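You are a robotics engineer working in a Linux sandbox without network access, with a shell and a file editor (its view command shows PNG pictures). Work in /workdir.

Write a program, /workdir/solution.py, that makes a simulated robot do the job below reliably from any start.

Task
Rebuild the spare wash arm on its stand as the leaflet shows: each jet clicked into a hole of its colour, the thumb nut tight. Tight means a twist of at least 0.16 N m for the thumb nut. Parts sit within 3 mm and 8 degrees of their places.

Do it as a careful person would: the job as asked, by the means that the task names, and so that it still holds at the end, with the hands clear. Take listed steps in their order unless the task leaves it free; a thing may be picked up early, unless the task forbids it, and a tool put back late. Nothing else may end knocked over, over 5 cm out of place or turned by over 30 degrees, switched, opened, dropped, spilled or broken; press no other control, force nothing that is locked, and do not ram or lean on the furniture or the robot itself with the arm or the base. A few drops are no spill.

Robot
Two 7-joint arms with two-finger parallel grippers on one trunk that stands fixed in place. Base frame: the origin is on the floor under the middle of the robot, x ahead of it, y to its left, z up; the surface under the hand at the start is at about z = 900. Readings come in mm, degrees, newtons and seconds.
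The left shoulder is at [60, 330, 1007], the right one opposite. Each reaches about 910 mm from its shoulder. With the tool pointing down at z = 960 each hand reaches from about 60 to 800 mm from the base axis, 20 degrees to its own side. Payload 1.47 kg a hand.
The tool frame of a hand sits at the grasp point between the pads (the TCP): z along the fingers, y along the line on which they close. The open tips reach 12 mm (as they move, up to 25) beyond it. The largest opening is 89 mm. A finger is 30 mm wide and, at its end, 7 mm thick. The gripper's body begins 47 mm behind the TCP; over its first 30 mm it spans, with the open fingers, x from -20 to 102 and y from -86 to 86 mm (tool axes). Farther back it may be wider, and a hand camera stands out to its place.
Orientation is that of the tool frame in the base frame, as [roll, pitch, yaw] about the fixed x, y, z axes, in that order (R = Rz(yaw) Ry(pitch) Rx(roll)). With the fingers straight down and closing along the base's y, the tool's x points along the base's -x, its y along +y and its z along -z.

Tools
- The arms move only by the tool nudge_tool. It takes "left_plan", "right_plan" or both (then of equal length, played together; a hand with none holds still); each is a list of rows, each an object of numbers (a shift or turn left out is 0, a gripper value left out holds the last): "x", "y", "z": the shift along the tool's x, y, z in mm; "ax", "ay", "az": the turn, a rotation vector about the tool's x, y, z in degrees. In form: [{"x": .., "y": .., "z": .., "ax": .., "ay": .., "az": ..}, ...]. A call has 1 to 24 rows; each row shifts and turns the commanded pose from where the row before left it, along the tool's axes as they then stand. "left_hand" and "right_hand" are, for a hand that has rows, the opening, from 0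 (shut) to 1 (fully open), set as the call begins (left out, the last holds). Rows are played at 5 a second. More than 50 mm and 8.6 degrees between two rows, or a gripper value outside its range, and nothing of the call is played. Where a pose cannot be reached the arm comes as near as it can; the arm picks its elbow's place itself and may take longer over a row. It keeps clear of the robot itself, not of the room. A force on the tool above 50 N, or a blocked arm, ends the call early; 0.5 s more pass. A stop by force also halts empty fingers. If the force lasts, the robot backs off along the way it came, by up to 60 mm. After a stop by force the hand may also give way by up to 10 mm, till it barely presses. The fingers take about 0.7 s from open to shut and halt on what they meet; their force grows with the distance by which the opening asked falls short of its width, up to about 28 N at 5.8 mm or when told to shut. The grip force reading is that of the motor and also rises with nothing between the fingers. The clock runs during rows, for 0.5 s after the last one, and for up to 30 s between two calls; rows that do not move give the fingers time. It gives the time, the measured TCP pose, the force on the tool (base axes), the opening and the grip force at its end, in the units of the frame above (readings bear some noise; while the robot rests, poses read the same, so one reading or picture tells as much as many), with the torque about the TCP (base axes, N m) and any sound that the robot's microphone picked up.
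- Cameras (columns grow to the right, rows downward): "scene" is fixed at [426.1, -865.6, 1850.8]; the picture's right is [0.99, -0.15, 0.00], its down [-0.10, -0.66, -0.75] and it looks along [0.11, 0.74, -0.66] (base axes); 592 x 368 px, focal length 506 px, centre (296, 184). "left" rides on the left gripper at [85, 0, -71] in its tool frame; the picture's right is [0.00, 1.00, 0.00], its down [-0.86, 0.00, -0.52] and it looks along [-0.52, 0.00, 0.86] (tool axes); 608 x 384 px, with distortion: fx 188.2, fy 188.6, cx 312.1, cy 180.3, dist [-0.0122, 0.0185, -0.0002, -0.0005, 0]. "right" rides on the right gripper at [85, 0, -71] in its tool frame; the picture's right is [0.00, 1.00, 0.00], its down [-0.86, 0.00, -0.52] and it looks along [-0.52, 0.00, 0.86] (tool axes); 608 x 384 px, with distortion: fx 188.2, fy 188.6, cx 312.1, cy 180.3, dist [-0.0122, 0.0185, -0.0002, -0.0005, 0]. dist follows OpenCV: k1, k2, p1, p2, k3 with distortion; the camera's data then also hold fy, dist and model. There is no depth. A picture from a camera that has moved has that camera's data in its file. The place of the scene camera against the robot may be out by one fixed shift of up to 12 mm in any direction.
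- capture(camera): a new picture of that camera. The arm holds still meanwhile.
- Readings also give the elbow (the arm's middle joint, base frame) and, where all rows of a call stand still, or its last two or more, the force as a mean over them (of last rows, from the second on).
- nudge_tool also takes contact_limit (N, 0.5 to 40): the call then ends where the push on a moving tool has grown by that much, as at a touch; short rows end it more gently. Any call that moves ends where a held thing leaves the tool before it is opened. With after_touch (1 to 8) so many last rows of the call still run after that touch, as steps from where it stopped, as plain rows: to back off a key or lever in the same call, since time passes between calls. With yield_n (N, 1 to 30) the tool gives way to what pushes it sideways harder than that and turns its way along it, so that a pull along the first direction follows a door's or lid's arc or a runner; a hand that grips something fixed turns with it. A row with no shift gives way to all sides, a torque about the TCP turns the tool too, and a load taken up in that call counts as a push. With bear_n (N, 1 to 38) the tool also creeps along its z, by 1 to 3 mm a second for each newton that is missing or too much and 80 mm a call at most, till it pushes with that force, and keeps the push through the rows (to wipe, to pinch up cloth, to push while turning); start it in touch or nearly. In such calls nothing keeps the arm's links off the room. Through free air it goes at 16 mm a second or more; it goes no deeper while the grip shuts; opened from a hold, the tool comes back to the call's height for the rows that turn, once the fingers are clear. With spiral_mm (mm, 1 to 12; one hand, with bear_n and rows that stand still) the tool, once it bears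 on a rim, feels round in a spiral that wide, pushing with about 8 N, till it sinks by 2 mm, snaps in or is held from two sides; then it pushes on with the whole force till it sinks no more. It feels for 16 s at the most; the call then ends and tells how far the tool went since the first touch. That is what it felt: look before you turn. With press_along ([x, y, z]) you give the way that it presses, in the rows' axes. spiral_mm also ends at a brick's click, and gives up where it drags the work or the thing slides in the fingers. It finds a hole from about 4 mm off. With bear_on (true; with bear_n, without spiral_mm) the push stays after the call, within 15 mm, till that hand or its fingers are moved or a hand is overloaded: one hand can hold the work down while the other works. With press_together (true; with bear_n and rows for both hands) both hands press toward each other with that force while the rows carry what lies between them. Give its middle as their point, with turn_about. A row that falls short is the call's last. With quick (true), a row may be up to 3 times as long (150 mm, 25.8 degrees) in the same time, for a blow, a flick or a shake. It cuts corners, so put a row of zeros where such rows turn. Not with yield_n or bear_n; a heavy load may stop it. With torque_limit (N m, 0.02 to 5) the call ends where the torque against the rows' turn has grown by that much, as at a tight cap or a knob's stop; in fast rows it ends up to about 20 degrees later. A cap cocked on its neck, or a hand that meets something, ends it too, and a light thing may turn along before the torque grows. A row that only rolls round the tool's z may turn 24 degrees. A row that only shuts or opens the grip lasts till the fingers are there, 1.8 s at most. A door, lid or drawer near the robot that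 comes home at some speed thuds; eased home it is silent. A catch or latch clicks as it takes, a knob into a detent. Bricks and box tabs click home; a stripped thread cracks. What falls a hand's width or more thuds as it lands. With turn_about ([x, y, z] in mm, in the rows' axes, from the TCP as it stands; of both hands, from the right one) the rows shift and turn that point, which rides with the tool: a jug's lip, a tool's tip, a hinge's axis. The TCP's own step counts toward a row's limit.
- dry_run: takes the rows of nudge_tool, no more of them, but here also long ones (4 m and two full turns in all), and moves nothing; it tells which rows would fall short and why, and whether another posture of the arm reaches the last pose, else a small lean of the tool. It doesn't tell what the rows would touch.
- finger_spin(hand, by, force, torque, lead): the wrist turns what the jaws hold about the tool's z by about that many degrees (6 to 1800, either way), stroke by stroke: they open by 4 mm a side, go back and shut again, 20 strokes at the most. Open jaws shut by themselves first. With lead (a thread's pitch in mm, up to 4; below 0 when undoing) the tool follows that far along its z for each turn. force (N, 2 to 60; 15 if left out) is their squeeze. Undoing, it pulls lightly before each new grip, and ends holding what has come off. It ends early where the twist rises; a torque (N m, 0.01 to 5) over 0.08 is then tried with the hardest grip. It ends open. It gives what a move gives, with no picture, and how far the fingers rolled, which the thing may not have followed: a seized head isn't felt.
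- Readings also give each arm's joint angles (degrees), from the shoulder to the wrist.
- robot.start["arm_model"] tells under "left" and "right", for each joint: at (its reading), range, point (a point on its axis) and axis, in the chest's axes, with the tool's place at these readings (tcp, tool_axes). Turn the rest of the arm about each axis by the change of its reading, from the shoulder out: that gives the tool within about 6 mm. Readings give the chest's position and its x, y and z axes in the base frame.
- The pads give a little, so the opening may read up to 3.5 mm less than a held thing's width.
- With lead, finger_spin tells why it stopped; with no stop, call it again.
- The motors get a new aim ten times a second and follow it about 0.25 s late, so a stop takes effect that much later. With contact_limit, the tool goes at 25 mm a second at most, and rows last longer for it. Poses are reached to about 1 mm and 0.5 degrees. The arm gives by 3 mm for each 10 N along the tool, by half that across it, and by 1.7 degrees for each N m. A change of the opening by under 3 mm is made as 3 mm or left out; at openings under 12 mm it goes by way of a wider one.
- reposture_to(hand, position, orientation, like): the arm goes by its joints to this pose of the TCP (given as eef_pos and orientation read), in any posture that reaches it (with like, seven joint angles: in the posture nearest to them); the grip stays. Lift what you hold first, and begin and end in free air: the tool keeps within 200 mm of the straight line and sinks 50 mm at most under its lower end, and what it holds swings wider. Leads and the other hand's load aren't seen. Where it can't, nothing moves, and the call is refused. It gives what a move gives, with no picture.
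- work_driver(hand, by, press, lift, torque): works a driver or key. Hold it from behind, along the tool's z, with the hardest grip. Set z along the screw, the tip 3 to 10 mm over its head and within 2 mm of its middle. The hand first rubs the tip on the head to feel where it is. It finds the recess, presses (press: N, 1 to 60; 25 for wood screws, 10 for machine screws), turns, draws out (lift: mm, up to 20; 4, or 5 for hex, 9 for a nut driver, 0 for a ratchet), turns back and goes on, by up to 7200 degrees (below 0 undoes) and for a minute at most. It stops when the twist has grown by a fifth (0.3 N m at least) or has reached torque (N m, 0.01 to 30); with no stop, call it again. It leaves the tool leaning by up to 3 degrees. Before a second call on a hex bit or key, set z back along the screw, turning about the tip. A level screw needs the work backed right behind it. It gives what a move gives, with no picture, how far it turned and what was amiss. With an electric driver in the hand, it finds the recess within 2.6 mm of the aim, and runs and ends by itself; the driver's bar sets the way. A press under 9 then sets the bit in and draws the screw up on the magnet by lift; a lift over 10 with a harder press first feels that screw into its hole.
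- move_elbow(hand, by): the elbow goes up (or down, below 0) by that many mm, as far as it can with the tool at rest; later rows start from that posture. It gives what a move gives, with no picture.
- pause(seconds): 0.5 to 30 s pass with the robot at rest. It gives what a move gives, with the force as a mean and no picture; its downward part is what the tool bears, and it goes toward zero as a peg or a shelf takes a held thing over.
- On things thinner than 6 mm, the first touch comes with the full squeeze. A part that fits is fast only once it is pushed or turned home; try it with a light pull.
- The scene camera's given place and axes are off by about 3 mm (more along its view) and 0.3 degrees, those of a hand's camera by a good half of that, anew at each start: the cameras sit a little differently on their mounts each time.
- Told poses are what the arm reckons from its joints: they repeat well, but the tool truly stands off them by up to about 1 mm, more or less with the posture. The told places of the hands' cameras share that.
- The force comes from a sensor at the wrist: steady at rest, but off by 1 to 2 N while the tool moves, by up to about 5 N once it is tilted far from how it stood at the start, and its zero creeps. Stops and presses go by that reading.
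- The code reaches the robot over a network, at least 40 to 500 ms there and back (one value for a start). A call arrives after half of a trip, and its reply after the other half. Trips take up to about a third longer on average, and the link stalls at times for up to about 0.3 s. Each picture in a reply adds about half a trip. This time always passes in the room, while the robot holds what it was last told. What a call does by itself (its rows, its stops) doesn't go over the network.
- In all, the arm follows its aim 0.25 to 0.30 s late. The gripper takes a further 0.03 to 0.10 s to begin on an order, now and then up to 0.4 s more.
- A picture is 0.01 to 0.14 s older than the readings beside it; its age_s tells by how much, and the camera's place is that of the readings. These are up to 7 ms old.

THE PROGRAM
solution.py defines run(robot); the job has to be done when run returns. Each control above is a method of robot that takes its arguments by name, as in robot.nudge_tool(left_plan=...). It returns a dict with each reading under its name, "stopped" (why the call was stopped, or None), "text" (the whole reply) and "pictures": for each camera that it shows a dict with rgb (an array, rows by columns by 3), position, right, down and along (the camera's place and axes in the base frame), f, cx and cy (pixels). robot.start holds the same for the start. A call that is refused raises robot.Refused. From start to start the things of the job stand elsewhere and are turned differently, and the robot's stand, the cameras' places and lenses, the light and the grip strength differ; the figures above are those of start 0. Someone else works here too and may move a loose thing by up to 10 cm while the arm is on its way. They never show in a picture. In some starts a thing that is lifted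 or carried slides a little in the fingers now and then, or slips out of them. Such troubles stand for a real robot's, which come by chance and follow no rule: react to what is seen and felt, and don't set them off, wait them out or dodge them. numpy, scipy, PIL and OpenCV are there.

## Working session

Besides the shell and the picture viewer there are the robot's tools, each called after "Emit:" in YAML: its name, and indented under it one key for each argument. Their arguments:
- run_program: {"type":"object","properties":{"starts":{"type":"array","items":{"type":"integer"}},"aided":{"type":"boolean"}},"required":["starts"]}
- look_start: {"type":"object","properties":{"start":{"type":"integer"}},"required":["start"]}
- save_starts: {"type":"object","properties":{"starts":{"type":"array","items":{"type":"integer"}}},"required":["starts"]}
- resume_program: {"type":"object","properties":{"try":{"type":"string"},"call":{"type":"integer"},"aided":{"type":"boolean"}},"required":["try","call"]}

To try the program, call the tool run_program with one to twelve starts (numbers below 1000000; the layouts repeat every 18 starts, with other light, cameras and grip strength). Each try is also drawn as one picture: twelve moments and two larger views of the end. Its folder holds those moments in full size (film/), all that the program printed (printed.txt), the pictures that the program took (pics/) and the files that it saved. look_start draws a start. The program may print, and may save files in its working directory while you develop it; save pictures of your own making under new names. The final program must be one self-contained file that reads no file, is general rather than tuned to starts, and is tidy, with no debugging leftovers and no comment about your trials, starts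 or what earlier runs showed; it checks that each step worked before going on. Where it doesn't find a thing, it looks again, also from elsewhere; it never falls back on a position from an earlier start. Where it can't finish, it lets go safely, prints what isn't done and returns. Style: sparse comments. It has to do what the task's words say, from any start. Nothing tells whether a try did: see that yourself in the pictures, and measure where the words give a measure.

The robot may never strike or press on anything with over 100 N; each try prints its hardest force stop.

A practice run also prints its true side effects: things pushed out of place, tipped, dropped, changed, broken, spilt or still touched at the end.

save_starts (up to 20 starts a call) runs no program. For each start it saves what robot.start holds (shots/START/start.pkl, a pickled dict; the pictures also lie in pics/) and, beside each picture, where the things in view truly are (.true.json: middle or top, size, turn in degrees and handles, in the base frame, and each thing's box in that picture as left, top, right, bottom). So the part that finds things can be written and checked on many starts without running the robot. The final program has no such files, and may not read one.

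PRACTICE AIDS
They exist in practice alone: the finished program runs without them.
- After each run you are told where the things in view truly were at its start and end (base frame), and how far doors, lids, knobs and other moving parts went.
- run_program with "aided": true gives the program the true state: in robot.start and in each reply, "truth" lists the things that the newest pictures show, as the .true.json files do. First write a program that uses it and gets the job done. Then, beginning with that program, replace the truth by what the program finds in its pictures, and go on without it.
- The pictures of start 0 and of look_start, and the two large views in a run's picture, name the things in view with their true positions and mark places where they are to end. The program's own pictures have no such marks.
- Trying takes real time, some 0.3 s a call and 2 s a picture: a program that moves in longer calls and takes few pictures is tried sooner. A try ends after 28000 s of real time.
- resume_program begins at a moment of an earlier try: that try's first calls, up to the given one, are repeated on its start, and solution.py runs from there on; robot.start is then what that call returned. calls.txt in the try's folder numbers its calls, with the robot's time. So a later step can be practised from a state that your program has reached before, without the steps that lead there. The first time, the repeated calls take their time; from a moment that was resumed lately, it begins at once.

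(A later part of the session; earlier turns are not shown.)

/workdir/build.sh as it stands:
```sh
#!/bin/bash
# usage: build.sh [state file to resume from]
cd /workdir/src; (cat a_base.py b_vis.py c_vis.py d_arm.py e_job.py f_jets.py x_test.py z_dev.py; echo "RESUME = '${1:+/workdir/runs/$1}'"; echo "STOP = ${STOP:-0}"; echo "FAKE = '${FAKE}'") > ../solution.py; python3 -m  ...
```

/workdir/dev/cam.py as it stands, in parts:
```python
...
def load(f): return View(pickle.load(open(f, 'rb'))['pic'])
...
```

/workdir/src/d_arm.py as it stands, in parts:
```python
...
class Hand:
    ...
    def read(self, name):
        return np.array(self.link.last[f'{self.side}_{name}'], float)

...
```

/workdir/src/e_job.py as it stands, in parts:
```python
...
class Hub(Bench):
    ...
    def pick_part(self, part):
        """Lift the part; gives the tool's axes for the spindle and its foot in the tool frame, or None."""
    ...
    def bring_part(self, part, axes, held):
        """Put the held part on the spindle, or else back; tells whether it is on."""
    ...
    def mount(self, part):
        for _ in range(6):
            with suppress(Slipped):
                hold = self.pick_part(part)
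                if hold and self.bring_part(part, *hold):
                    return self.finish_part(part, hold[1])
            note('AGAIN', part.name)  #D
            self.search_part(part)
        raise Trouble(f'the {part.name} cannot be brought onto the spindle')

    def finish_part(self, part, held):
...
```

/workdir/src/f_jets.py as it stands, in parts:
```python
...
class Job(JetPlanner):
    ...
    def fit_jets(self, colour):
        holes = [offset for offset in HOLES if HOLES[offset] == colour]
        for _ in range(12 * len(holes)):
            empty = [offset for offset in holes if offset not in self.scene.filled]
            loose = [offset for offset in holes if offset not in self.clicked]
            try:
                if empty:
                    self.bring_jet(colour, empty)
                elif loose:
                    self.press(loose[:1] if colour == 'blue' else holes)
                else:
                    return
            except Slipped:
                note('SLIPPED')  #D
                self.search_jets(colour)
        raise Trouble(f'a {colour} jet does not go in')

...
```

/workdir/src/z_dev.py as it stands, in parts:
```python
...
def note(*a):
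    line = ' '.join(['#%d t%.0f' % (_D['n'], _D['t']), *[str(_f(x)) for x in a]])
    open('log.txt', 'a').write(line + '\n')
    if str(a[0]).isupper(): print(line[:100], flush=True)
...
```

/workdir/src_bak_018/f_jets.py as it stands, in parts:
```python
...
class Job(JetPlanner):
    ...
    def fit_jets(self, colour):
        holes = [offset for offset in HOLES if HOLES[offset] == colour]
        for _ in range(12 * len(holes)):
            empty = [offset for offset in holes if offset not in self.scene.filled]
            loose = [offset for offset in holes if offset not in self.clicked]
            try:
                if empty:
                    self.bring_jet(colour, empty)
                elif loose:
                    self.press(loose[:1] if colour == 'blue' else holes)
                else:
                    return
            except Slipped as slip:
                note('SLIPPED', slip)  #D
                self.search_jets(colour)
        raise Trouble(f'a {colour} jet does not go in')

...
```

Emit:
run_program:
  starts: [2,3,9,15,10,1]
  aided: true

```text
start 2: the program ran to its end; ended at 1423 s after 817 calls; force stops 0; side effects: none; picture: runs/044_start2/film.png
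truly, at the start (base frame, mm): spindle stand middle [605.0, -42.0, 959.0], turned -97.0 degrees; bearing ring middle [582.0, 91.0, 906.0], turned 179.0 degrees; spare wash arm middle [482.0, 35.0, 913.0], turned -89.0 degrees; hub bush middle [675.0, 200.0, 920.0], turned -90.0 degrees; rinse rose middle [675.0, 278.0, 911.0], turned -90.0 degrees; thumb nut middle [585.0, 280.0, 913.0], turned -90.0 degrees; spray jet middle [608.0, -398.0, 920.0], turned -90.0 degrees; spray jet middle [510.0, -326.0, 909.0], turned 55.0 degrees; spray jet middle [567.0, -253.0, 909.0], turned 73.0 degrees; spray jet middle [653.0, -398.0, 920.0], turned -90.0 degrees; spray jet middle [698.0, -342.0, 920.0], turned -90.0 degrees; spray jet middle [563.0, -398.0, 920.0], turned -90.0 degrees; spray jet middle [698.0, -398.0, 920.0], turned -90.0 degrees; spray jet middle [655.0, -227.0, 909.0], turned 166.0 degrees; hub parts tray middle [630.0, 240.0, 911.0], turned -90.0 degrees
truly, at the end (base frame, mm): spindle stand middle [653.0, -131.0, 959.0], turned -104.0 degrees; bearing ring middle [654.0, -131.0, 946.0], turned 166.0 degrees; spare wash arm middle [655.0, -131.0, 965.0], turned -59.0 degrees; rinse rose middle [654.0, -131.0, 997.0], turned -78.0 degrees; thumb nut middle [653.0, -131.0, 1014.0], turned -118.0 degrees; spray jet middle [627.0, -83.0, 975.0], turned -58.0 degrees; spray jet middle [703.0, -212.0, 975.0], turned -120.0 degrees; spray jet middle [724.0, -247.0, 975.0], turned -134.0 degrees; spray jet middle [565.0, 20.0, 975.0], turned -60.0 degrees; spray jet middle [606.0, -49.0, 975.0], turned -76.0 degrees; spray jet middle [683.0, -178.0, 975.0], turned -46.0 degrees; spray jet middle [586.0, -15.0, 975.0], turned -74.0 degrees; spray jet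 middle [744.0, -281.0, 975.0], turned -148.0 degrees; jet tray middle [630.0, -370.0, 910.0], turned -90.0 degrees; sixth-size steel pan middle [570.0, 760.0, 920.0], turned 90.0 degrees; hub parts tray middle [630.0, 240.0, 911.0], turned -90.0 degrees
truly, parts that move: label drawer slides from 0 (shut) to 240 (open) mm: 0 at the start, 0 to 0 on the way, 0 at the end
#53 t124 SHOVED [605. -39.7 900.1] [ 660.3 -136.5 900.1] [[653.0 -131.0 959.0]]
#817 t1423 END

start 3: the program ran to its end; ended at 1508 s after 873 calls; force stops 0; side effects: none; picture: runs/044_start3/film.png
truly, at the start (base frame, mm): spindle stand middle [642.0, -30.0, 959.0], turned -93.0 degrees; bearing ring middle [613.0, 234.0, 910.0], turned -2.0 degrees; spare wash arm middle [484.0, -33.0, 913.0], turned -84.0 degrees; hub bush middle [678.0, 256.0, 920.0], turned -79.0 degrees; rinse rose middle [664.0, 333.0, 911.0], turned -79.0 degrees; thumb nut middle [575.0, 318.0, 913.0], turned -79.0 degrees; spray jet middle [608.0, -348.0, 920.0], turned -90.0 degrees; spray jet middle [660.0, -261.0, 916.0], turned -96.0 degrees; spray jet middle [630.0, -204.0, 909.0], turned -74.0 degrees; spray jet middle [653.0, -348.0, 920.0], turned -90.0 degrees; spray jet middle [698.0, -292.0, 920.0], turned -90.0 degrees; spray jet middle [563.0, -348.0, 920.0], turned -90.0 degrees; spray jet middle [698.0, -348.0, 920.0], turned -90.0 degrees; spray jet middle [509.0, -328.0, 909.0], turned -171.0 degrees; jet tray middle [630.0, -320.0, 910.0], turned -90.0 degrees; label drawer middle [351.0, -100.0, 771.0], slid to 0.0 (shut 0.0, open 240.0)
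truly, at the end (base frame, mm): spindle stand middle [692.0, -116.0, 959.0], turned -95.0 degrees; spare wash arm middle [693.0, -115.0, 965.0], turned -62.0 degrees; hub bush middle [693.0, -115.0, 974.0], turned -109.0 degrees; rinse rose middle [693.0, -115.0, 997.0], turned -85.0 degrees; thumb nut middle [693.0, -115.0, 1014.0], turned -108.0 degrees; spray jet middle [667.0, -66.0, 975.0], turned -60.0 degrees; spray jet middle [737.0, -199.0, 975.0], turned -152.0 degrees; spray jet middle [755.0, -235.0, 975.0], turned -147.0 degrees; spray jet middle [612.0, 40.0, 975.0], turned -62.0 degrees; spray jet middle [649.0, -31.0, 975.0], turned -61.0 degrees; spray jet middle [630.0, 4.0, 975.0], turned -62.0 degrees; spray jet middle [774.0, -270.0, 975.0], turned -138.0 degrees; jet tray middle [630.0, -320.0, 910.0], turned -90.0 degrees; hub parts tray middle [627.0, 287.0, 911.0], turned -79.0 degrees
truly, parts that move: label drawer slides from 0 (shut) to 240 (open) mm: 0 at the start, 0 to 0 on the way, 0 at the end
#57 t126 SHOVED [640.8 -29.6 899.8] [ 701.6 -121.  899.8] [[692.0 -115.0 959.0]]
#873 t1508 END

start 9: the program ran to its end; ended at 1307 s after 857 calls; force stops 0; side effects: none; picture: runs/044_start9/film.png
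truly, at the start (base frame, mm): spindle stand middle [647.0, 41.0, 959.0], turned -90.0 degrees; bearing ring middle [618.0, 190.0, 906.0], turned -152.0 degrees; spare wash arm middle [526.0, 168.0, 913.0], turned -90.0 degrees; hub bush middle [744.0, 295.0, 920.0], turned -95.0 degrees; rinse rose middle [751.0, 373.0, 911.0], turned -95.0 degrees; thumb nut middle [661.0, 382.0, 913.0], turned -95.0 degrees; spray jet middle [658.0, -298.0, 921.0], turned -90.0 degrees; spray jet middle [703.0, -242.0, 921.0], turned -90.0 degrees; spray jet middle [586.0, -187.0, 909.0], turned -62.0 degrees; spray jet middle [703.0, -298.0, 921.0], turned -90.0 degrees; spray jet middle [748.0, -242.0, 921.0], turned -90.0 degrees; spray jet middle [613.0, -298.0, 921.0], turned -90.0 degrees; spray jet middle [748.0, -298.0, 921.0], turned -90.0 degrees; spray jet middle [643.0, -188.0, 909.0], turned -32.0 degrees; label drawer middle [401.0, -50.0, 771.0], slid to 0.0 (shut 0.0, open 240.0)
truly, at the end (base frame, mm): spindle stand middle [701.0, 116.0, 959.0], turned -85.0 degrees; bearing ring middle [701.0, 117.0, 946.0], turned -154.0 degrees; spare wash arm middle [700.0, 117.0, 965.0], turned -60.0 degrees; hub bush middle [701.0, 117.0, 974.0], turned -110.0 degrees; rinse rose middle [701.0, 117.0, 997.0], turned -148.0 degrees; thumb nut middle [701.0, 117.0, 1014.0], turned -129.0 degrees; spray jet middle [728.0, 69.0, 975.0], turned -62.0 degrees; spray jet middle [673.0, 165.0, 975.0], turned -72.0 degrees; spray jet middle [767.0, 0.0, 975.0], turned -118.0 degrees; spray jet middle [614.0, 269.0, 975.0], turned -101.0 degrees; spray jet middle [653.0, 200.0, 975.0], turned -59.0 degrees; spray jet middle [748.0, 35.0, 975.0], turned -60.0 degrees; spray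 jet middle [633.0, 234.0, 975.0], turned -46.0 degrees; spray jet middle [787.0, -35.0, 975.0], turned -77.0 degrees
truly, parts that move: label drawer slides from 0 (shut) to 240 (open) mm: 0 at the start, 0 to 0 on the way, 0 at the end
#52 t110 SHOVED [645.2 42.2 900.1] [706.4 131.1 900.1] [[700.0 116.0 959.0]]
#268 t409 AGAIN thumb nut
#857 t1306 END

start 15: the program ran to its end; ended at 1474 s after 808 calls; force stops 0; side effects: none; picture: runs/044_start15/film.png
truly, at the start (base frame, mm): spindle stand middle [640.0, 119.0, 959.0], turned -3.0 degrees; bearing ring middle [605.0, 353.0, 910.0], turned -94.0 degrees; spare wash arm middle [474.0, 135.0, 913.0], turned -90.0 degrees; hub bush middle [695.0, 347.0, 920.0], turned -94.0 degrees; rinse rose middle [700.0, 425.0, 911.0], turned -94.0 degrees; thumb nut middle [610.0, 433.0, 913.0], turned -94.0 degrees; spray jet middle [608.0, -248.0, 920.0], turned -90.0 degrees; spray jet middle [616.0, -124.0, 909.0], turned -4.0 degrees; spray jet middle [572.0, -91.0, 909.0], turned 77.0 degrees; spray jet middle [653.0, -248.0, 920.0], turned -90.0 degrees; spray jet middle [698.0, -192.0, 920.0], turned -90.0 degrees; spray jet middle [563.0, -248.0, 920.0], turned -90.0 degrees; spray jet middle [698.0, -248.0, 920.0], turned -90.0 degrees; spray jet middle [523.0, -187.0, 909.0], turned -89.0 degrees; jet tray middle [630.0, -220.0, 910.0], turned -90.0 degrees
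truly, at the end (base frame, mm): spindle stand middle [693.0, 203.0, 959.0], turned 0.0 degrees; bearing ring middle [693.0, 203.0, 946.0], turned -109.0 degrees; spare wash arm middle [693.0, 202.0, 965.0], turned -60.0 degrees; hub bush middle [692.0, 203.0, 974.0], turned -107.0 degrees; rinse rose middle [692.0, 202.0, 997.0], turned -144.0 degrees; thumb nut middle [692.0, 203.0, 1014.0], turned -83.0 degrees; spray jet middle [665.0, 250.0, 975.0], turned -87.0 degrees; spray jet middle [740.0, 120.0, 975.0], turned -124.0 degrees; spray jet middle [760.0, 85.0, 975.0], turned -121.0 degrees; spray jet middle [605.0, 354.0, 975.0], turned -75.0 degrees; spray jet middle [645.0, 285.0, 975.0], turned -58.0 degrees; spray jet middle [720.0, 155.0, 975.0], turned -91.0 degrees; spray jet middle [625.0, 319.0, 975.0], turned 59.0 degrees; spray jet middle [780.0, 51.0, 975.0], turned -131.0 degrees; hub parts tray middle [652.0, 390.0, 911.0], turned -94.0 degrees
#53 t127 SHOVED [637.1 118.5 899.9] [695.1 212.6 899.9] [[692.0 203.0 959.0]]
#611 t1137 SLIPPED
#808 t1474 END

start 10: the program ran to its end; ended at 1281 s after 844 calls; force stops 0; side effects: none; picture: runs/044_start10/film.png
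truly, at the start (base frame, mm): spindle stand middle [640.0, 80.0, 959.0], turned -90.0 degrees; bearing ring middle [624.0, 258.0, 906.0], turned 101.0 degrees; spare wash arm middle [478.0, 92.0, 913.0], turned -85.0 degrees; hub bush middle [659.0, 357.0, 920.0], turned -89.0 degrees; rinse rose middle [658.0, 435.0, 911.0], turned -89.0 degrees; thumb nut middle [568.0, 435.0, 913.0], turned -89.0 degrees; spray jet middle [619.0, -255.0, 920.0], turned -87.0 degrees; spray jet middle [627.0, -135.0, 909.0], turned 12.0 degrees; spray jet middle [574.0, -144.0, 909.0], turned 128.0 degrees; spray jet middle [664.0, -253.0, 920.0], turned -87.0 degrees; spray jet middle [706.0, -195.0, 920.0], turned -87.0 degrees; spray jet middle [574.0, -257.0, 920.0], turned -87.0 degrees; spray jet middle [709.0, -251.0, 920.0], turned -87.0 degrees; spray jet middle [519.0, -156.0, 909.0], turned -165.0 degrees; label drawer middle [351.0, 0.0, 771.0], slid to 0.0 (shut 0.0, open 240.0); jet tray middle [640.0, -226.0, 910.0], turned -87.0 degrees
truly, at the end (base frame, mm): spindle stand middle [692.0, 166.0, 959.0], turned -88.0 degrees; bearing ring middle [692.0, 167.0, 946.0], turned 93.0 degrees; spare wash arm middle [693.0, 167.0, 965.0], turned -58.0 degrees; hub bush middle [692.0, 167.0, 974.0], turned -103.0 degrees; rinse rose middle [692.0, 166.0, 997.0], turned -142.0 degrees; thumb nut middle [692.0, 167.0, 1014.0], turned -116.0 degrees; spray jet middle [663.0, 213.0, 975.0], turned -54.0 degrees; spray jet middle [743.0, 86.0, 975.0], turned -104.0 degrees; spray jet middle [765.0, 53.0, 975.0], turned -171.0 degrees; spray jet middle [599.0, 315.0, 975.0], turned -38.0 degrees; spray jet middle [642.0, 247.0, 975.0], turned -70.0 degrees; spray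 jet middle [722.0, 120.0, 975.0], turned -87.0 degrees; spray jet middle [620.0, 281.0, 975.0], turned -57.0 degrees; spray jet middle [786.0, 19.0, 975.0], turned -45.0 degrees; hub parts tray middle [613.0, 396.0, 911.0], turned -89.0 degrees
truly, parts that move: label drawer slides from 0 (shut) to 240 (open) mm: 0 at the start, 0 to 0 on the way, 0 at the end
#53 t110 SHOVED [638.9 81.8 899.7] [693.9 178.3 899.7] [[691.0 166.0 959.0]]
#844 t1280 END

start 1: the program ran to its end; ended at 1108 s after 728 calls; force stops 0; side effects: none; picture: runs/044_start1/film.png
truly, at the start (base frame, mm): spindle stand middle [589.0, 97.0, 959.0], turned -85.0 degrees; bearing ring middle [561.0, 301.0, 906.0], turned -168.0 degrees; spare wash arm middle [449.0, 135.0, 913.0], turned -97.0 degrees; hub bush middle [621.0, 406.0, 920.0], turned -91.0 degrees; rinse rose middle [622.0, 484.0, 911.0], turned -91.0 degrees; thumb nut middle [532.0, 487.0, 913.0], turned -91.0 degrees; spray jet middle [562.0, -199.0, 920.0], turned -87.0 degrees; spray jet middle [604.0, -141.0, 920.0], turned -87.0 degrees; spray jet middle [563.0, -35.0, 909.0], turned -165.0 degrees; spray jet middle [607.0, -197.0, 920.0], turned -87.0 degrees; spray jet middle [649.0, -138.0, 920.0], turned -87.0 degrees; spray jet middle [517.0, -202.0, 920.0], turned -87.0 degrees; spray jet middle [652.0, -194.0, 920.0], turned -87.0 degrees; spray jet middle [486.0, -91.0, 912.0], turned 32.0 degrees; jet tray middle [583.0, -170.0, 910.0], turned -87.0 degrees; hub parts tray middle [577.0, 447.0, 911.0], turned -91.0 degrees
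truly, at the end (base frame, mm): spindle stand middle [640.0, 184.0, 959.0], turned -78.0 degrees; bearing ring middle [640.0, 184.0, 946.0], turned -178.0 degrees; spare wash arm middle [640.0, 185.0, 965.0], turned -60.0 degrees; hub bush middle [640.0, 185.0, 974.0], turned -113.0 degrees; rinse rose middle [640.0, 184.0, 997.0], turned -149.0 degrees; thumb nut middle [640.0, 185.0, 1014.0], turned 81.0 degrees; spray jet middle [667.0, 137.0, 975.0], turned -74.0 degrees; spray jet middle [612.0, 233.0, 975.0], turned -85.0 degrees; spray jet middle [707.0, 68.0, 975.0], turned -122.0 degrees; spray jet middle [552.0, 337.0, 975.0], turned -65.0 degrees; spray jet middle [592.0, 267.0, 975.0], turned -72.0 degrees; spray jet middle [687.0, 103.0, 975.0], turned -75.0 degrees; spray jet middle [572.0, 302.0, 975.0], turned -73.0 degrees; spray jet middle [727.0, 33.0, 975.0], turned -11.0 degrees; hub parts tray middle [577.0, 447.0, 911.0], turned -91.0 degrees
#53 t108 SHOVED [588.1 98.1 899.9] [643.6 195.3 899.9] [[639.0 184.0 959.0]]
#728 t1108 END
```

```bash
cd /workdir; grep -B5 -A5 "AGAIN" runs/044_start9/log.txt | cut -c2-170; echo; grep -B5 -A3 "SLIPPED" runs/044_start15/log.txt | cut -c2-170; python3 - <<'EOF'
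e=open('src/e_job.py').read(); f=open('src/f_jets.py').read()
def sub(s,a,b):
    assert s.count(a)==1,(a,s.count(a)); return s.replace(a,b)
e=sub(e,'''            with suppress(Slipped):
                hold = self.pick_part(part)
                if hold and self.bring_part(part, *hold):
                    return self.finish_part(part, hold[1])
''','''            try:
                hold = self.pick_part(part)
                if hold and self.bring_part(part, *hold):
                    return self.finish_part(part, hold[1])
            except Slipped as slip:
                print(f'Fetching the {part.name} again, as {slip}.')
''')
f=sub(f,'''            except Slipped:
                note('SLIPPED')  #D
''','''            except Slipped as slip:
                note('slipped')  #D
                print(f'Fetching a {colour} jet again, as {slip}.')
''')
open('src/e_job.py','w').write(e); open('src/f_jets.py','w').write(f)
EOF
STOP=5 FAKE="askew" ./build.sh
```

```text
249 t388 spindle [-0.1 -2.2 -0.2] [ 0.5 1.7 -0.3]
252 t391 lowered rinse rose True 89.89 [-0.2 -0.1 0.2]
257 t396 spindle [0.1 0.1 0. ] [-1.  0.3 -0.2]
261 t400 spindle [-0.1 -0.3 0. ] [-0.2 0.9 -0.1]
264 t404 plan thumb nut 4.08 10.0 -18.41
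268 t409 AGAIN thumb nut
289 t432    err thumb nut [0.2 0.8]
289 t432 plan thumb nut 20.01 10.0 -18.41
293 t440    err thumb nut [1.1 0.9]
304 t454 stays 0.6
304 t454 in hand thumb nut [0.1 0.8 0. ]

601 t1124 insert 135 yaw 29.94 seated 7.5 12.16 [-0.3 -0.3 7.7] [-0.1 -0.3 1.3]
602 t1126 insert 135 yaw 29.94 seated 7.5 11.56 [ 0.2 -0.1 7.1] [-0.1 -0.6 2.5]
608 t1133 bar 3.74 [ 0. -0.3 0. ] 121.06 2.12
608 t1133 sits 135 0.21 [-3.3 1.7 0. ]
611 t1137 bar 5.12 [0.7 0.9 0. ] 120.16 0.16
611 t1137 SLIPPED
614 t1141 bar 5.88 [0.5 0.7 0. ] 120.14 0.0
614 t1141 unwind right [ 597.  189.3 1085.4] [ 24.2 43.9 46.7 54.9 -50.9 68.  43.2]
617 t1149 unwound [ 15.2 -29.4  1.2 123.8  0.1 70.7  1.5]
2292 ../solution.py
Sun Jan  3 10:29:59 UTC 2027
```

Emit:
run_program:
  starts: [14]
  aided: true

```text
start 14: the program ran to its end; ended at 672 s after 434 calls; force stops 0; side effects: none; picture: runs/045_start14/film.png
truly, at the start (base frame, mm): spindle stand middle [592.0, 21.0, 959.0], turned -81.0 degrees; bearing ring middle [538.0, 300.0, 910.0], turned -95.0 degrees; spare wash arm middle [428.0, 75.0, 913.0], turned -93.0 degrees; hub bush middle [628.0, 292.0, 920.0], turned -95.0 degrees; rinse rose middle [634.0, 370.0, 911.0], turned -95.0 degrees; thumb nut middle [545.0, 379.0, 913.0], turned -95.0 degrees; spray jet middle [558.0, -298.0, 920.0], turned -90.0 degrees; spray jet middle [617.0, -151.0, 909.0], turned -59.0 degrees; spray jet middle [468.0, -219.0, 909.0], turned -32.0 degrees; spray jet middle [603.0, -298.0, 920.0], turned -90.0 degrees; spray jet middle [648.0, -242.0, 920.0], turned -90.0 degrees; spray jet middle [513.0, -298.0, 920.0], turned -90.0 degrees; spray jet middle [648.0, -298.0, 920.0], turned -90.0 degrees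; spray jet middle [522.0, -183.0, 909.0], turned -166.0 degrees; jet tray middle [580.0, -270.0, 910.0], turned -90.0 degrees; hub parts tray middle [586.0, 336.0, 911.0], turned -95.0 degrees
truly, at the end (base frame, mm): spindle stand middle [593.0, 20.0, 959.0], turned -81.0 degrees; spare wash arm middle [593.0, 21.0, 965.0], turned -60.0 degrees; hub bush middle [593.0, 21.0, 974.0], turned -120.0 degrees; rinse rose middle [593.0, 21.0, 997.0], turned -129.0 degrees; thumb nut middle [593.0, 21.0, 1014.0], turned -127.0 degrees; spray jet middle [558.0, -298.0, 920.0], turned -90.0 degrees; spray jet middle [617.0, -151.0, 909.0], turned -59.0 degrees; spray jet middle [468.0, -219.0, 909.0], turned -32.0 degrees; spray jet middle [603.0, -298.0, 920.0], turned -90.0 degrees; spray jet middle [648.0, -242.0, 920.0], turned -90.0 degrees; spray jet middle [513.0, -298.0, 920.0], turned -90.0 degrees; spray jet middle [648.0, -298.0, 920.0], turned -90.0 degrees; spray jet middle [522.0, -183.0, 909.0], turned -166.0 degrees; hub parts tray middle [586.0, 336.0, 911.0], turned -95.0 degrees; jet tray middle [580.0, -270.0, 910.0], turned -90.0 degrees
truly, parts that move: label drawer slides from 0 (shut) to 240 (open) mm: 0 at the start, 0 to 0 on the way, 0 at the end
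#72 t129 AGAIN bearing ring
#187 t279 AGAIN hub bush
#236 t351 AGAIN rinse rose
#269 t396 AGAIN rinse rose
#350 t508 AGAIN thumb nut
#434 t672 END
```

```bash
cd /workdir; grep -B4 -A3 "#2[36][69] .*AGAIN rinse" runs/045_start14/log.txt | cut -c2-150; echo; sed -n '/^#57[0-9]/,/^#66[0-9]/p' runs/044_start15/log.txt | cut -c2-170; ls runs/044_start15 | grep "p59\|p60\|p61"; ls runs/045_start14 | grep "p2[2-6]"; ls runs/044_start9 | grep "p26"; cat dev/pv.py
```

```text
212 t314 lowered hub bush True 90.6 [1.3 0. 0.2]
230 t340 bear [31.1] [42.5] [16.7] [[-8.6 5.7]]
231 t343 bush top 0.38
232 t344 plan rinse rose 33.97 10.0 -30.21
236 t351 AGAIN rinse rose
242 t358    err thumb nut [0. 0.6]
242 t358    err rinse rose [0.8 0.3]
242 t358 plan rinse rose 2.19 0.0 -30.21
-
253 t375 stays 0.56
253 t375 in hand rinse rose [-0.3 -0.4 0. ]
269 t396 stays 0.68
269 t396    err stand [-2.2 0.5]
269 t396 AGAIN rinse rose
275 t404    err thumb nut [0. 0.4]
275 t404    err rinse rose [ 0.6 -0.3]
275 t404 plan rinse rose 2.23 0.0 -30.23

572 t1076 insert -135 yaw 59.7 seated 9.97 11.21 [ 0.5 -0.1 6.7] [ 0.6 -0.5 1.5]
578 t1083 bar 3.14 [-0.9 -1.1 0. ] 119.94 0.72
578 t1083 sits -135 0.87 [0.3 0.5 0. ]
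578 t1083 unwind right [ 706.2  -1.6 1020. ] [ -4.8  29.5  28.8  97.6 106.7  35.7 -134.6]
580 t1088 unwound [ 15.2 -29.6  1.2 124.  0.3 70.5  1.4]
580 t1088 grasp yellow [ 698.9 -247.3 926.4] 18 yaw -30.0 lean 60.0 60.0 [-10.  0.  21.8]
583 t1094 over jet 0.91 [-1. -1. 0.]
583 t1094    err jet [-0. -0.2 -0.6] tilt 0 0
593 t1108 took False [-0.2 0.2 0.2] 17.9 [-0.4 -0.2 -0.2]
597 t1114 in hand 0.87 [-0.2 0.  0.8] 0
597 t1114    err jet [ 0.9 0.6 -0.5] tilt 0 0
597 t1114 bar 4.14 [-0.  1.1 0. ] 121.06 2.48
597 t1114 hole 135 [621.2 318.6 979.7] [0.3 0.2 0. ]
601 t1124 insert 135 yaw 29.94 seated 7.5 12.16 [-0.3 -0.3 7.7] [-0.1 -0.3 1.3]
602 t1126 insert 135 yaw 29.94 seated 7.5 11.56 [ 0.2 -0.1 7.1] [-0.1 -0.6 2.5]
608 t1133 bar 3.74 [ 0. -0.3 0. ] 121.06 2.12
608 t1133 sits 135 0.21 [-3.3 1.7 0. ]
611 t1137 bar 5.12 [0.7 0.9 0. ] 120.16 0.16
611 t1137 SLIPPED
614 t1141 bar 5.88 [0.5 0.7 0. ] 120.14 0.0
614 t1141 unwind right [ 597.  189.3 1085.4] [ 24.2 43.9 46.7 54.9 -50.9 68.  43.2]
617 t1149 unwound [ 15.2 -29.4  1.2 123.8  0.1 70.7  1.5]
623 t1158 jets [yL rL rR]
633 t1175    err jet [-0.7 -0.3 -0.4] tilt 91 90
633 t1175 grasp yellow [647.2 353. 912.6] 25 yaw 18.1 lean 0.0 -180.0 [-10.  6.  20.3]
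638 t1183 over jet 0.9 [-0.5 -0.2 0. ]
638 t1183    err jet [-1. -0.4 -0.4] tilt 91 90
643 t1192 took False [0.1 0.4 0.4] 24.8 [-0.6 0.5 2.1]
656 t1213    err jet [-1. -0. -0.3] tilt 90 90
656 t1213 grasp yellow [469.2 200.7 908.7] 18 yaw -45.43 lean -10.0 80.0 [-5. -0. 20.2]
659 t1218 over jet 0.91 [ 0.2 -0.2 0. ]
659 t1218    err jet [-0.8 -0.3 -0.3] tilt 90 90
664 t1226 took False [0.4 0. 0.3] 17.6 [-0.3 0.5 0.5]
p597.pkl
p608.pkl
p611.pkl
p614.pkl
p236.pkl
p239.pkl
p242.pkl
p245.pkl
p253.pkl
p269.pkl
p268.pkl
exec(open('/workdir/dev/mock.py').read())
def load(f):
    d=pickle.load(open(f,'rb')); r=d['read']; s=d['side']
    v=View(d['pic'],np.array(r[s+'_eef_pos'],float),Rotation.from_euler('xyz',r[s+'_orientation'],degrees=True).as_matrix(),r[s+'_opening'],d['fix']); v.read=r
    return v
def tjet(v,p):
    return min([t for t in v.read['truth'] if 'spray' in t['name']],key=lambda t:norm(np.array(t['centre'])-p))
def tile(I,cols,out='/workdir/v/a.png'):
    I=[np.dstack([a]*3) if a.ndim==2 else a for a in I]
    while len(I)%cols: I.append(0*I[0])
    cv2.imwrite(out,np.clip(np.vstack([np.hstack(I[i:i+cols]) for i in range(0,len(I),cols)]),0,255).astype(np.uint8)[...,::-1])
```

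```bash
cd /workdir; cat > dev/six.py <<'EOF'
import sys,pickle,cv2,numpy as np
I=[np.asarray(pickle.load(open('/workdir/runs/'+f+'.pkl','rb'))['pic']['rgb']) for f in sys.argv[2:]]
while len(I)%2: I.append(0*I[0])
cv2.imwrite('/workdir/v/'+sys.argv[1],np.vstack([np.hstack(I[i:i+2]) for i in range(0,len(I),2)])[...,::-1])
EOF
python3 dev/six.py re.png 045_start14/p236 044_start9/p268 044_start15/p597 044_start15/p608 042_start2/p701 042_start8/p708
```

```text
(no output)
```

View /workdir/v/re.png

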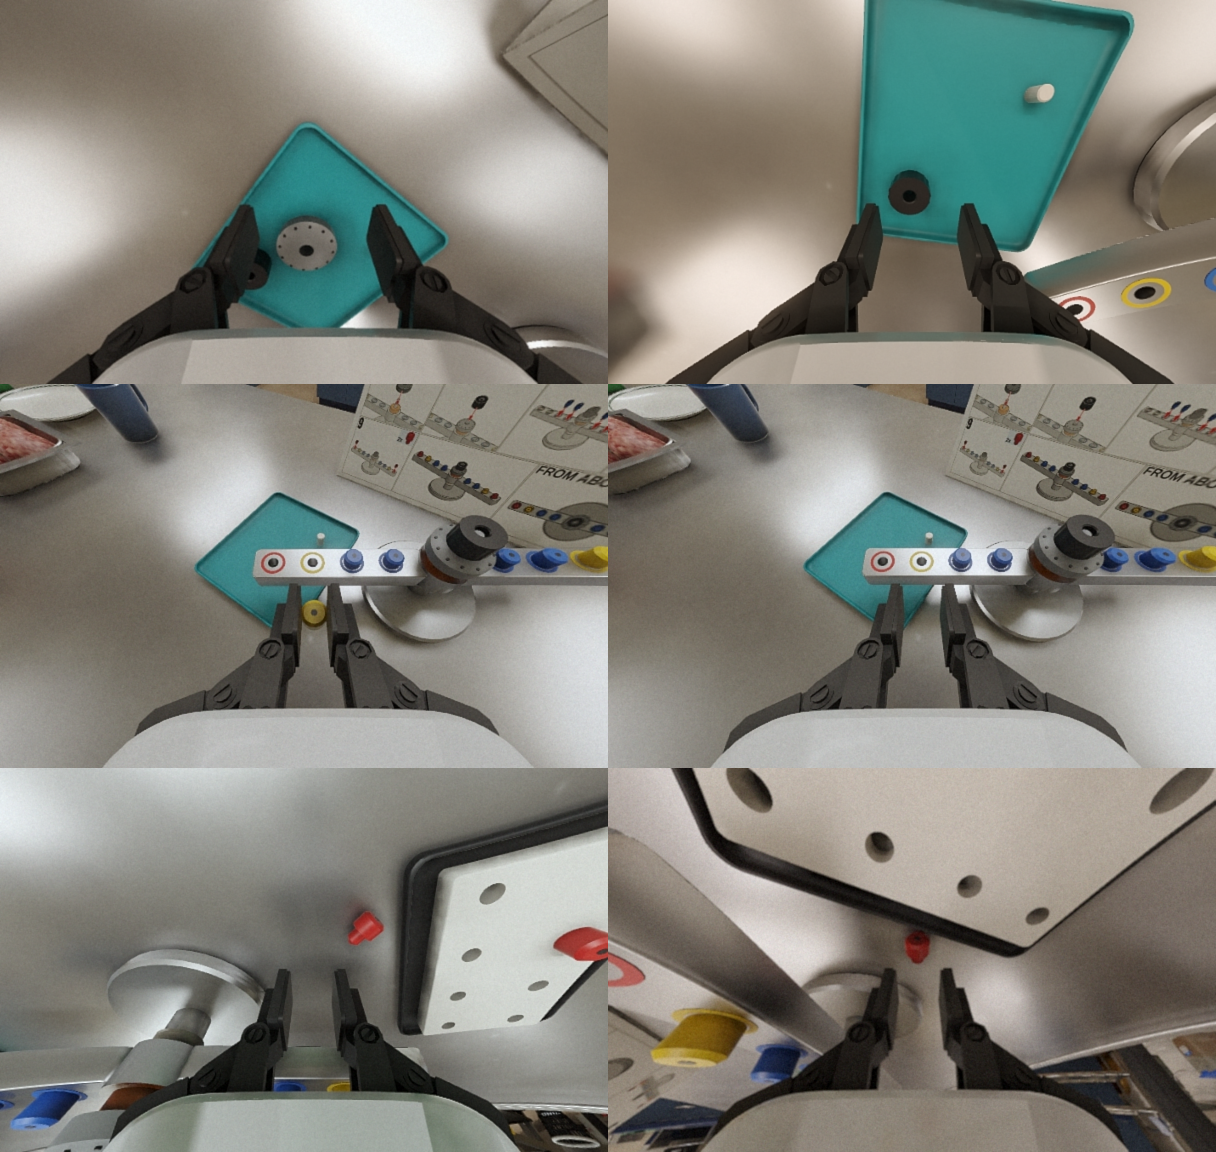

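```bash
cd /workdir; cat > dev/ins.py <<'EOF'
import glob,re,numpy as np
R=[]
for log in sorted(glob.glob('/workdir/runs/0[2-9]*/log.txt')):
    L=open(log).read().split('\n'); hz=None; last=None; tab=900
    for l in L:
        m=re.search(r' fix right (\S+)',l)
        if m: tab=float(m[1])
        m=re.search(r' hole (-?\d+) \[([^\]]*)\]',l)
        if m:
            if last: R.append((*last,-1)); last=None
            hz=float(m[2].split()[2])-tab-74
        m=re.search(r'^#(\d+) .* insert (-?\d+) yaw \S+ seated (\S+) (\S+) ',l)
        if m: last=(log[14:-8]+'#'+m[1],int(m[2]),hz,float(m[3]),float(m[4]))
        m=re.search(r' sits (-?\d+) (\S+)',l)
        if m and last: R.append((*last,float(m[2]))); last=None
print(len(R))
ok=[r for r in R if r[-1]>.62]
for o in (55,95,135,175):
    a=np.array([r[2:5] for r in ok if abs(r[1])==o])
    p=lambda v: np.percentile(v,[0,5,50,95,100]).round(1)
    print(o,len(a),'rock',p(a[:,0]),'old h-seated',p(a[:,2]-a[:,1]),'new',p(a[:,2]-a[:,1]+a[:,0]),'new h',p(a[:,2]+a[:,0]))
for r in R:
    if r[-1]<=.62 or abs(r[2])>3 or r[4]+r[2]>13.5: print(r[0],r[1],'rock %.1f seated %.1f h %.1f sits %.2f'%r[2:])
EOF
python3 dev/ins.py
```

```text
303
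55 72 rock [-0.4 -0.2  0.   0.1  0.3] old h-seated [-0.9 -0.3  0.2  0.9  6.1] new [-0.9 -0.3  0.3  0.8  6.1] new h [ 6.6  7.2  7.8  8.3 13.6]
95 72 rock [-0.9 -0.6  0.   0.5  0.7] old h-seated [-1.1 -0.9  0.5  1.5  1.7] new [-1.5 -1.1  0.6  1.6  1.9] new h [ 6.   6.4  8.5 12.7 13.6]
135 68 rock [-0.9 -0.7  1.   5.   7.2] old h-seated [-5.6 -4.5 -0.4  1.   2.4] new [-1.  -0.5  0.2  1.8  6.5] new h [ 7.3  7.4  9.5 11.4 14. ]
175 68 rock [-8.3 -3.2  0.2  1.7  2.7] old h-seated [-4.3 -1.4  0.2  4.6  7.2] new [-2.5 -0.9  0.2  3.8  5.5] new h [ 5.   6.8  9.5 12.9 15.1]
028_start137#626 175 rock -8.2 seated 7.5 h 15.5 sits -1.00
028_start139#583 135 rock 4.0 seated 7.5 h 3.5 sits 0.97
028_start140#513 -135 rock 3.6 seated 7.5 h 4.0 sits 0.97
028_start141#287 -95 rock 0.0 seated 12.2 h 13.6 sits 0.94
028_start143#651 175 rock -5.7 seated 7.5 h 12.5 sits 0.96
028_start144#588 135 rock 3.7 seated 7.5 h 4.0 sits 0.97
028_start144#665 -175 rock 0.0 seated 11.1 h 15.0 sits 0.76
028_start147#604 135 rock 3.8 seated 7.5 h 3.5 sits 0.97
028_start152#549 135 rock 4.1 seated 7.5 h 9.9 sits 0.97
029_start138#507 135 rock 4.7 seated 7.5 h 2.6 sits 0.97
042_start0#628 135 rock 5.2 seated 7.5 h 3.5 sits 0.97
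042_start0#740 175 rock -8.5 seated 7.5 h 15.7 sits -1.00
042_start1#738 175 rock -10.7 seated 7.5 h 26.8 sits -1.00
042_start2#631 135 rock 4.2 seated 7.5 h 3.7 sits 0.97
042_start3#623 135 rock 5.7 seated 7.5 h 2.3 sits 0.97
042_start3#736 175 rock -3.4 seated 7.5 h 10.8 sits 0.97
042_start4#381 -95 rock 0.2 seated 11.3 h 17.8 sits -1.00
042_start4#394 -95 rock 0.5 seated 11.3 h 18.1 sits -1.00
042_start4#404 -95 rock 0.5 seated 11.3 h 19.8 sits -1.00
042_start6#643 135 rock 7.1 seated 7.5 h 3.0 sits 0.97
042_start7#706 135 rock 3.6 seated 7.5 h 5.1 sits 0.96
042_start8#449 -55 rock 0.0 seated 7.5 h 13.6 sits 0.96
043_start10#720 -175 rock 0.9 seated 9.6 h 14.2 sits 0.84
043_start12#602 135 rock 3.7 seated 7.5 h 4.2 sits 0.96
043_start13#785 175 rock -13.1 seated 7.5 h 20.0 sits -1.00
043_start13#795 175 rock -9.2 seated 7.5 h 15.9 sits -1.00
043_start13#804 175 rock -8.3 seated 7.5 h 14.8 sits 0.90
043_start14#558 135 rock 7.2 seated 7.5 h 1.9 sits 0.96
043_start14#666 175 rock -5.7 seated 7.5 h 13.0 sits 0.96
043_start16#590 135 rock 4.1 seated 7.5 h 4.4 sits 0.81
043_start16#851 -175 rock -8.2 seated 7.5 h 15.1 sits -1.00
043_start16#864 -175 rock -9.8 seated 7.5 h 15.8 sits -1.00
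044_start1#623 -175 rock -0.7 seated 10.0 h 14.3 sits 0.84
044_start1#654 175 rock -12.3 seated 7.5 h 19.2 sits -1.00
044_start1#667 175 rock -11.8 seated 7.5 h 18.2 sits -1.00
044_start1#679 175 rock -13.4 seated 7.5 h 30.0 sits -1.00
044_start10#418 -95 rock 0.7 seated 10.9 h 17.1 sits -1.00
044_start10#428 -95 rock 0.7 seated 11.0 h 18.7 sits -1.00
044_start10#441 -95 rock 0.4 seated 11.2 h 20.2 sits -1.00
044_start10#450 -95 rock 0.7 seated 11.3 h 17.6 sits -1.00
044_start10#804 175 rock -9.8 seated 7.5 h 17.2 sits -1.00
044_start15#602 135 rock 5.8 seated 7.5 h 11.6 sits 0.21
044_start2#658 135 rock 4.4 seated 7.5 h 3.2 sits 0.97
044_start3#720 135 rock 4.2 seated 7.5 h 3.3 sits 0.97
044_start9#758 175 rock -11.5 seated 7.5 h 18.4 sits -1.00
044_start9#770 175 rock -9.2 seated 7.5 h 15.9 sits -1.00
044_start9#781 175 rock -10.6 seated 7.5 h 27.4 sits -1.00
044_start9#794 175 rock -9.6 seated 7.5 h 15.8 sits -1.00
```

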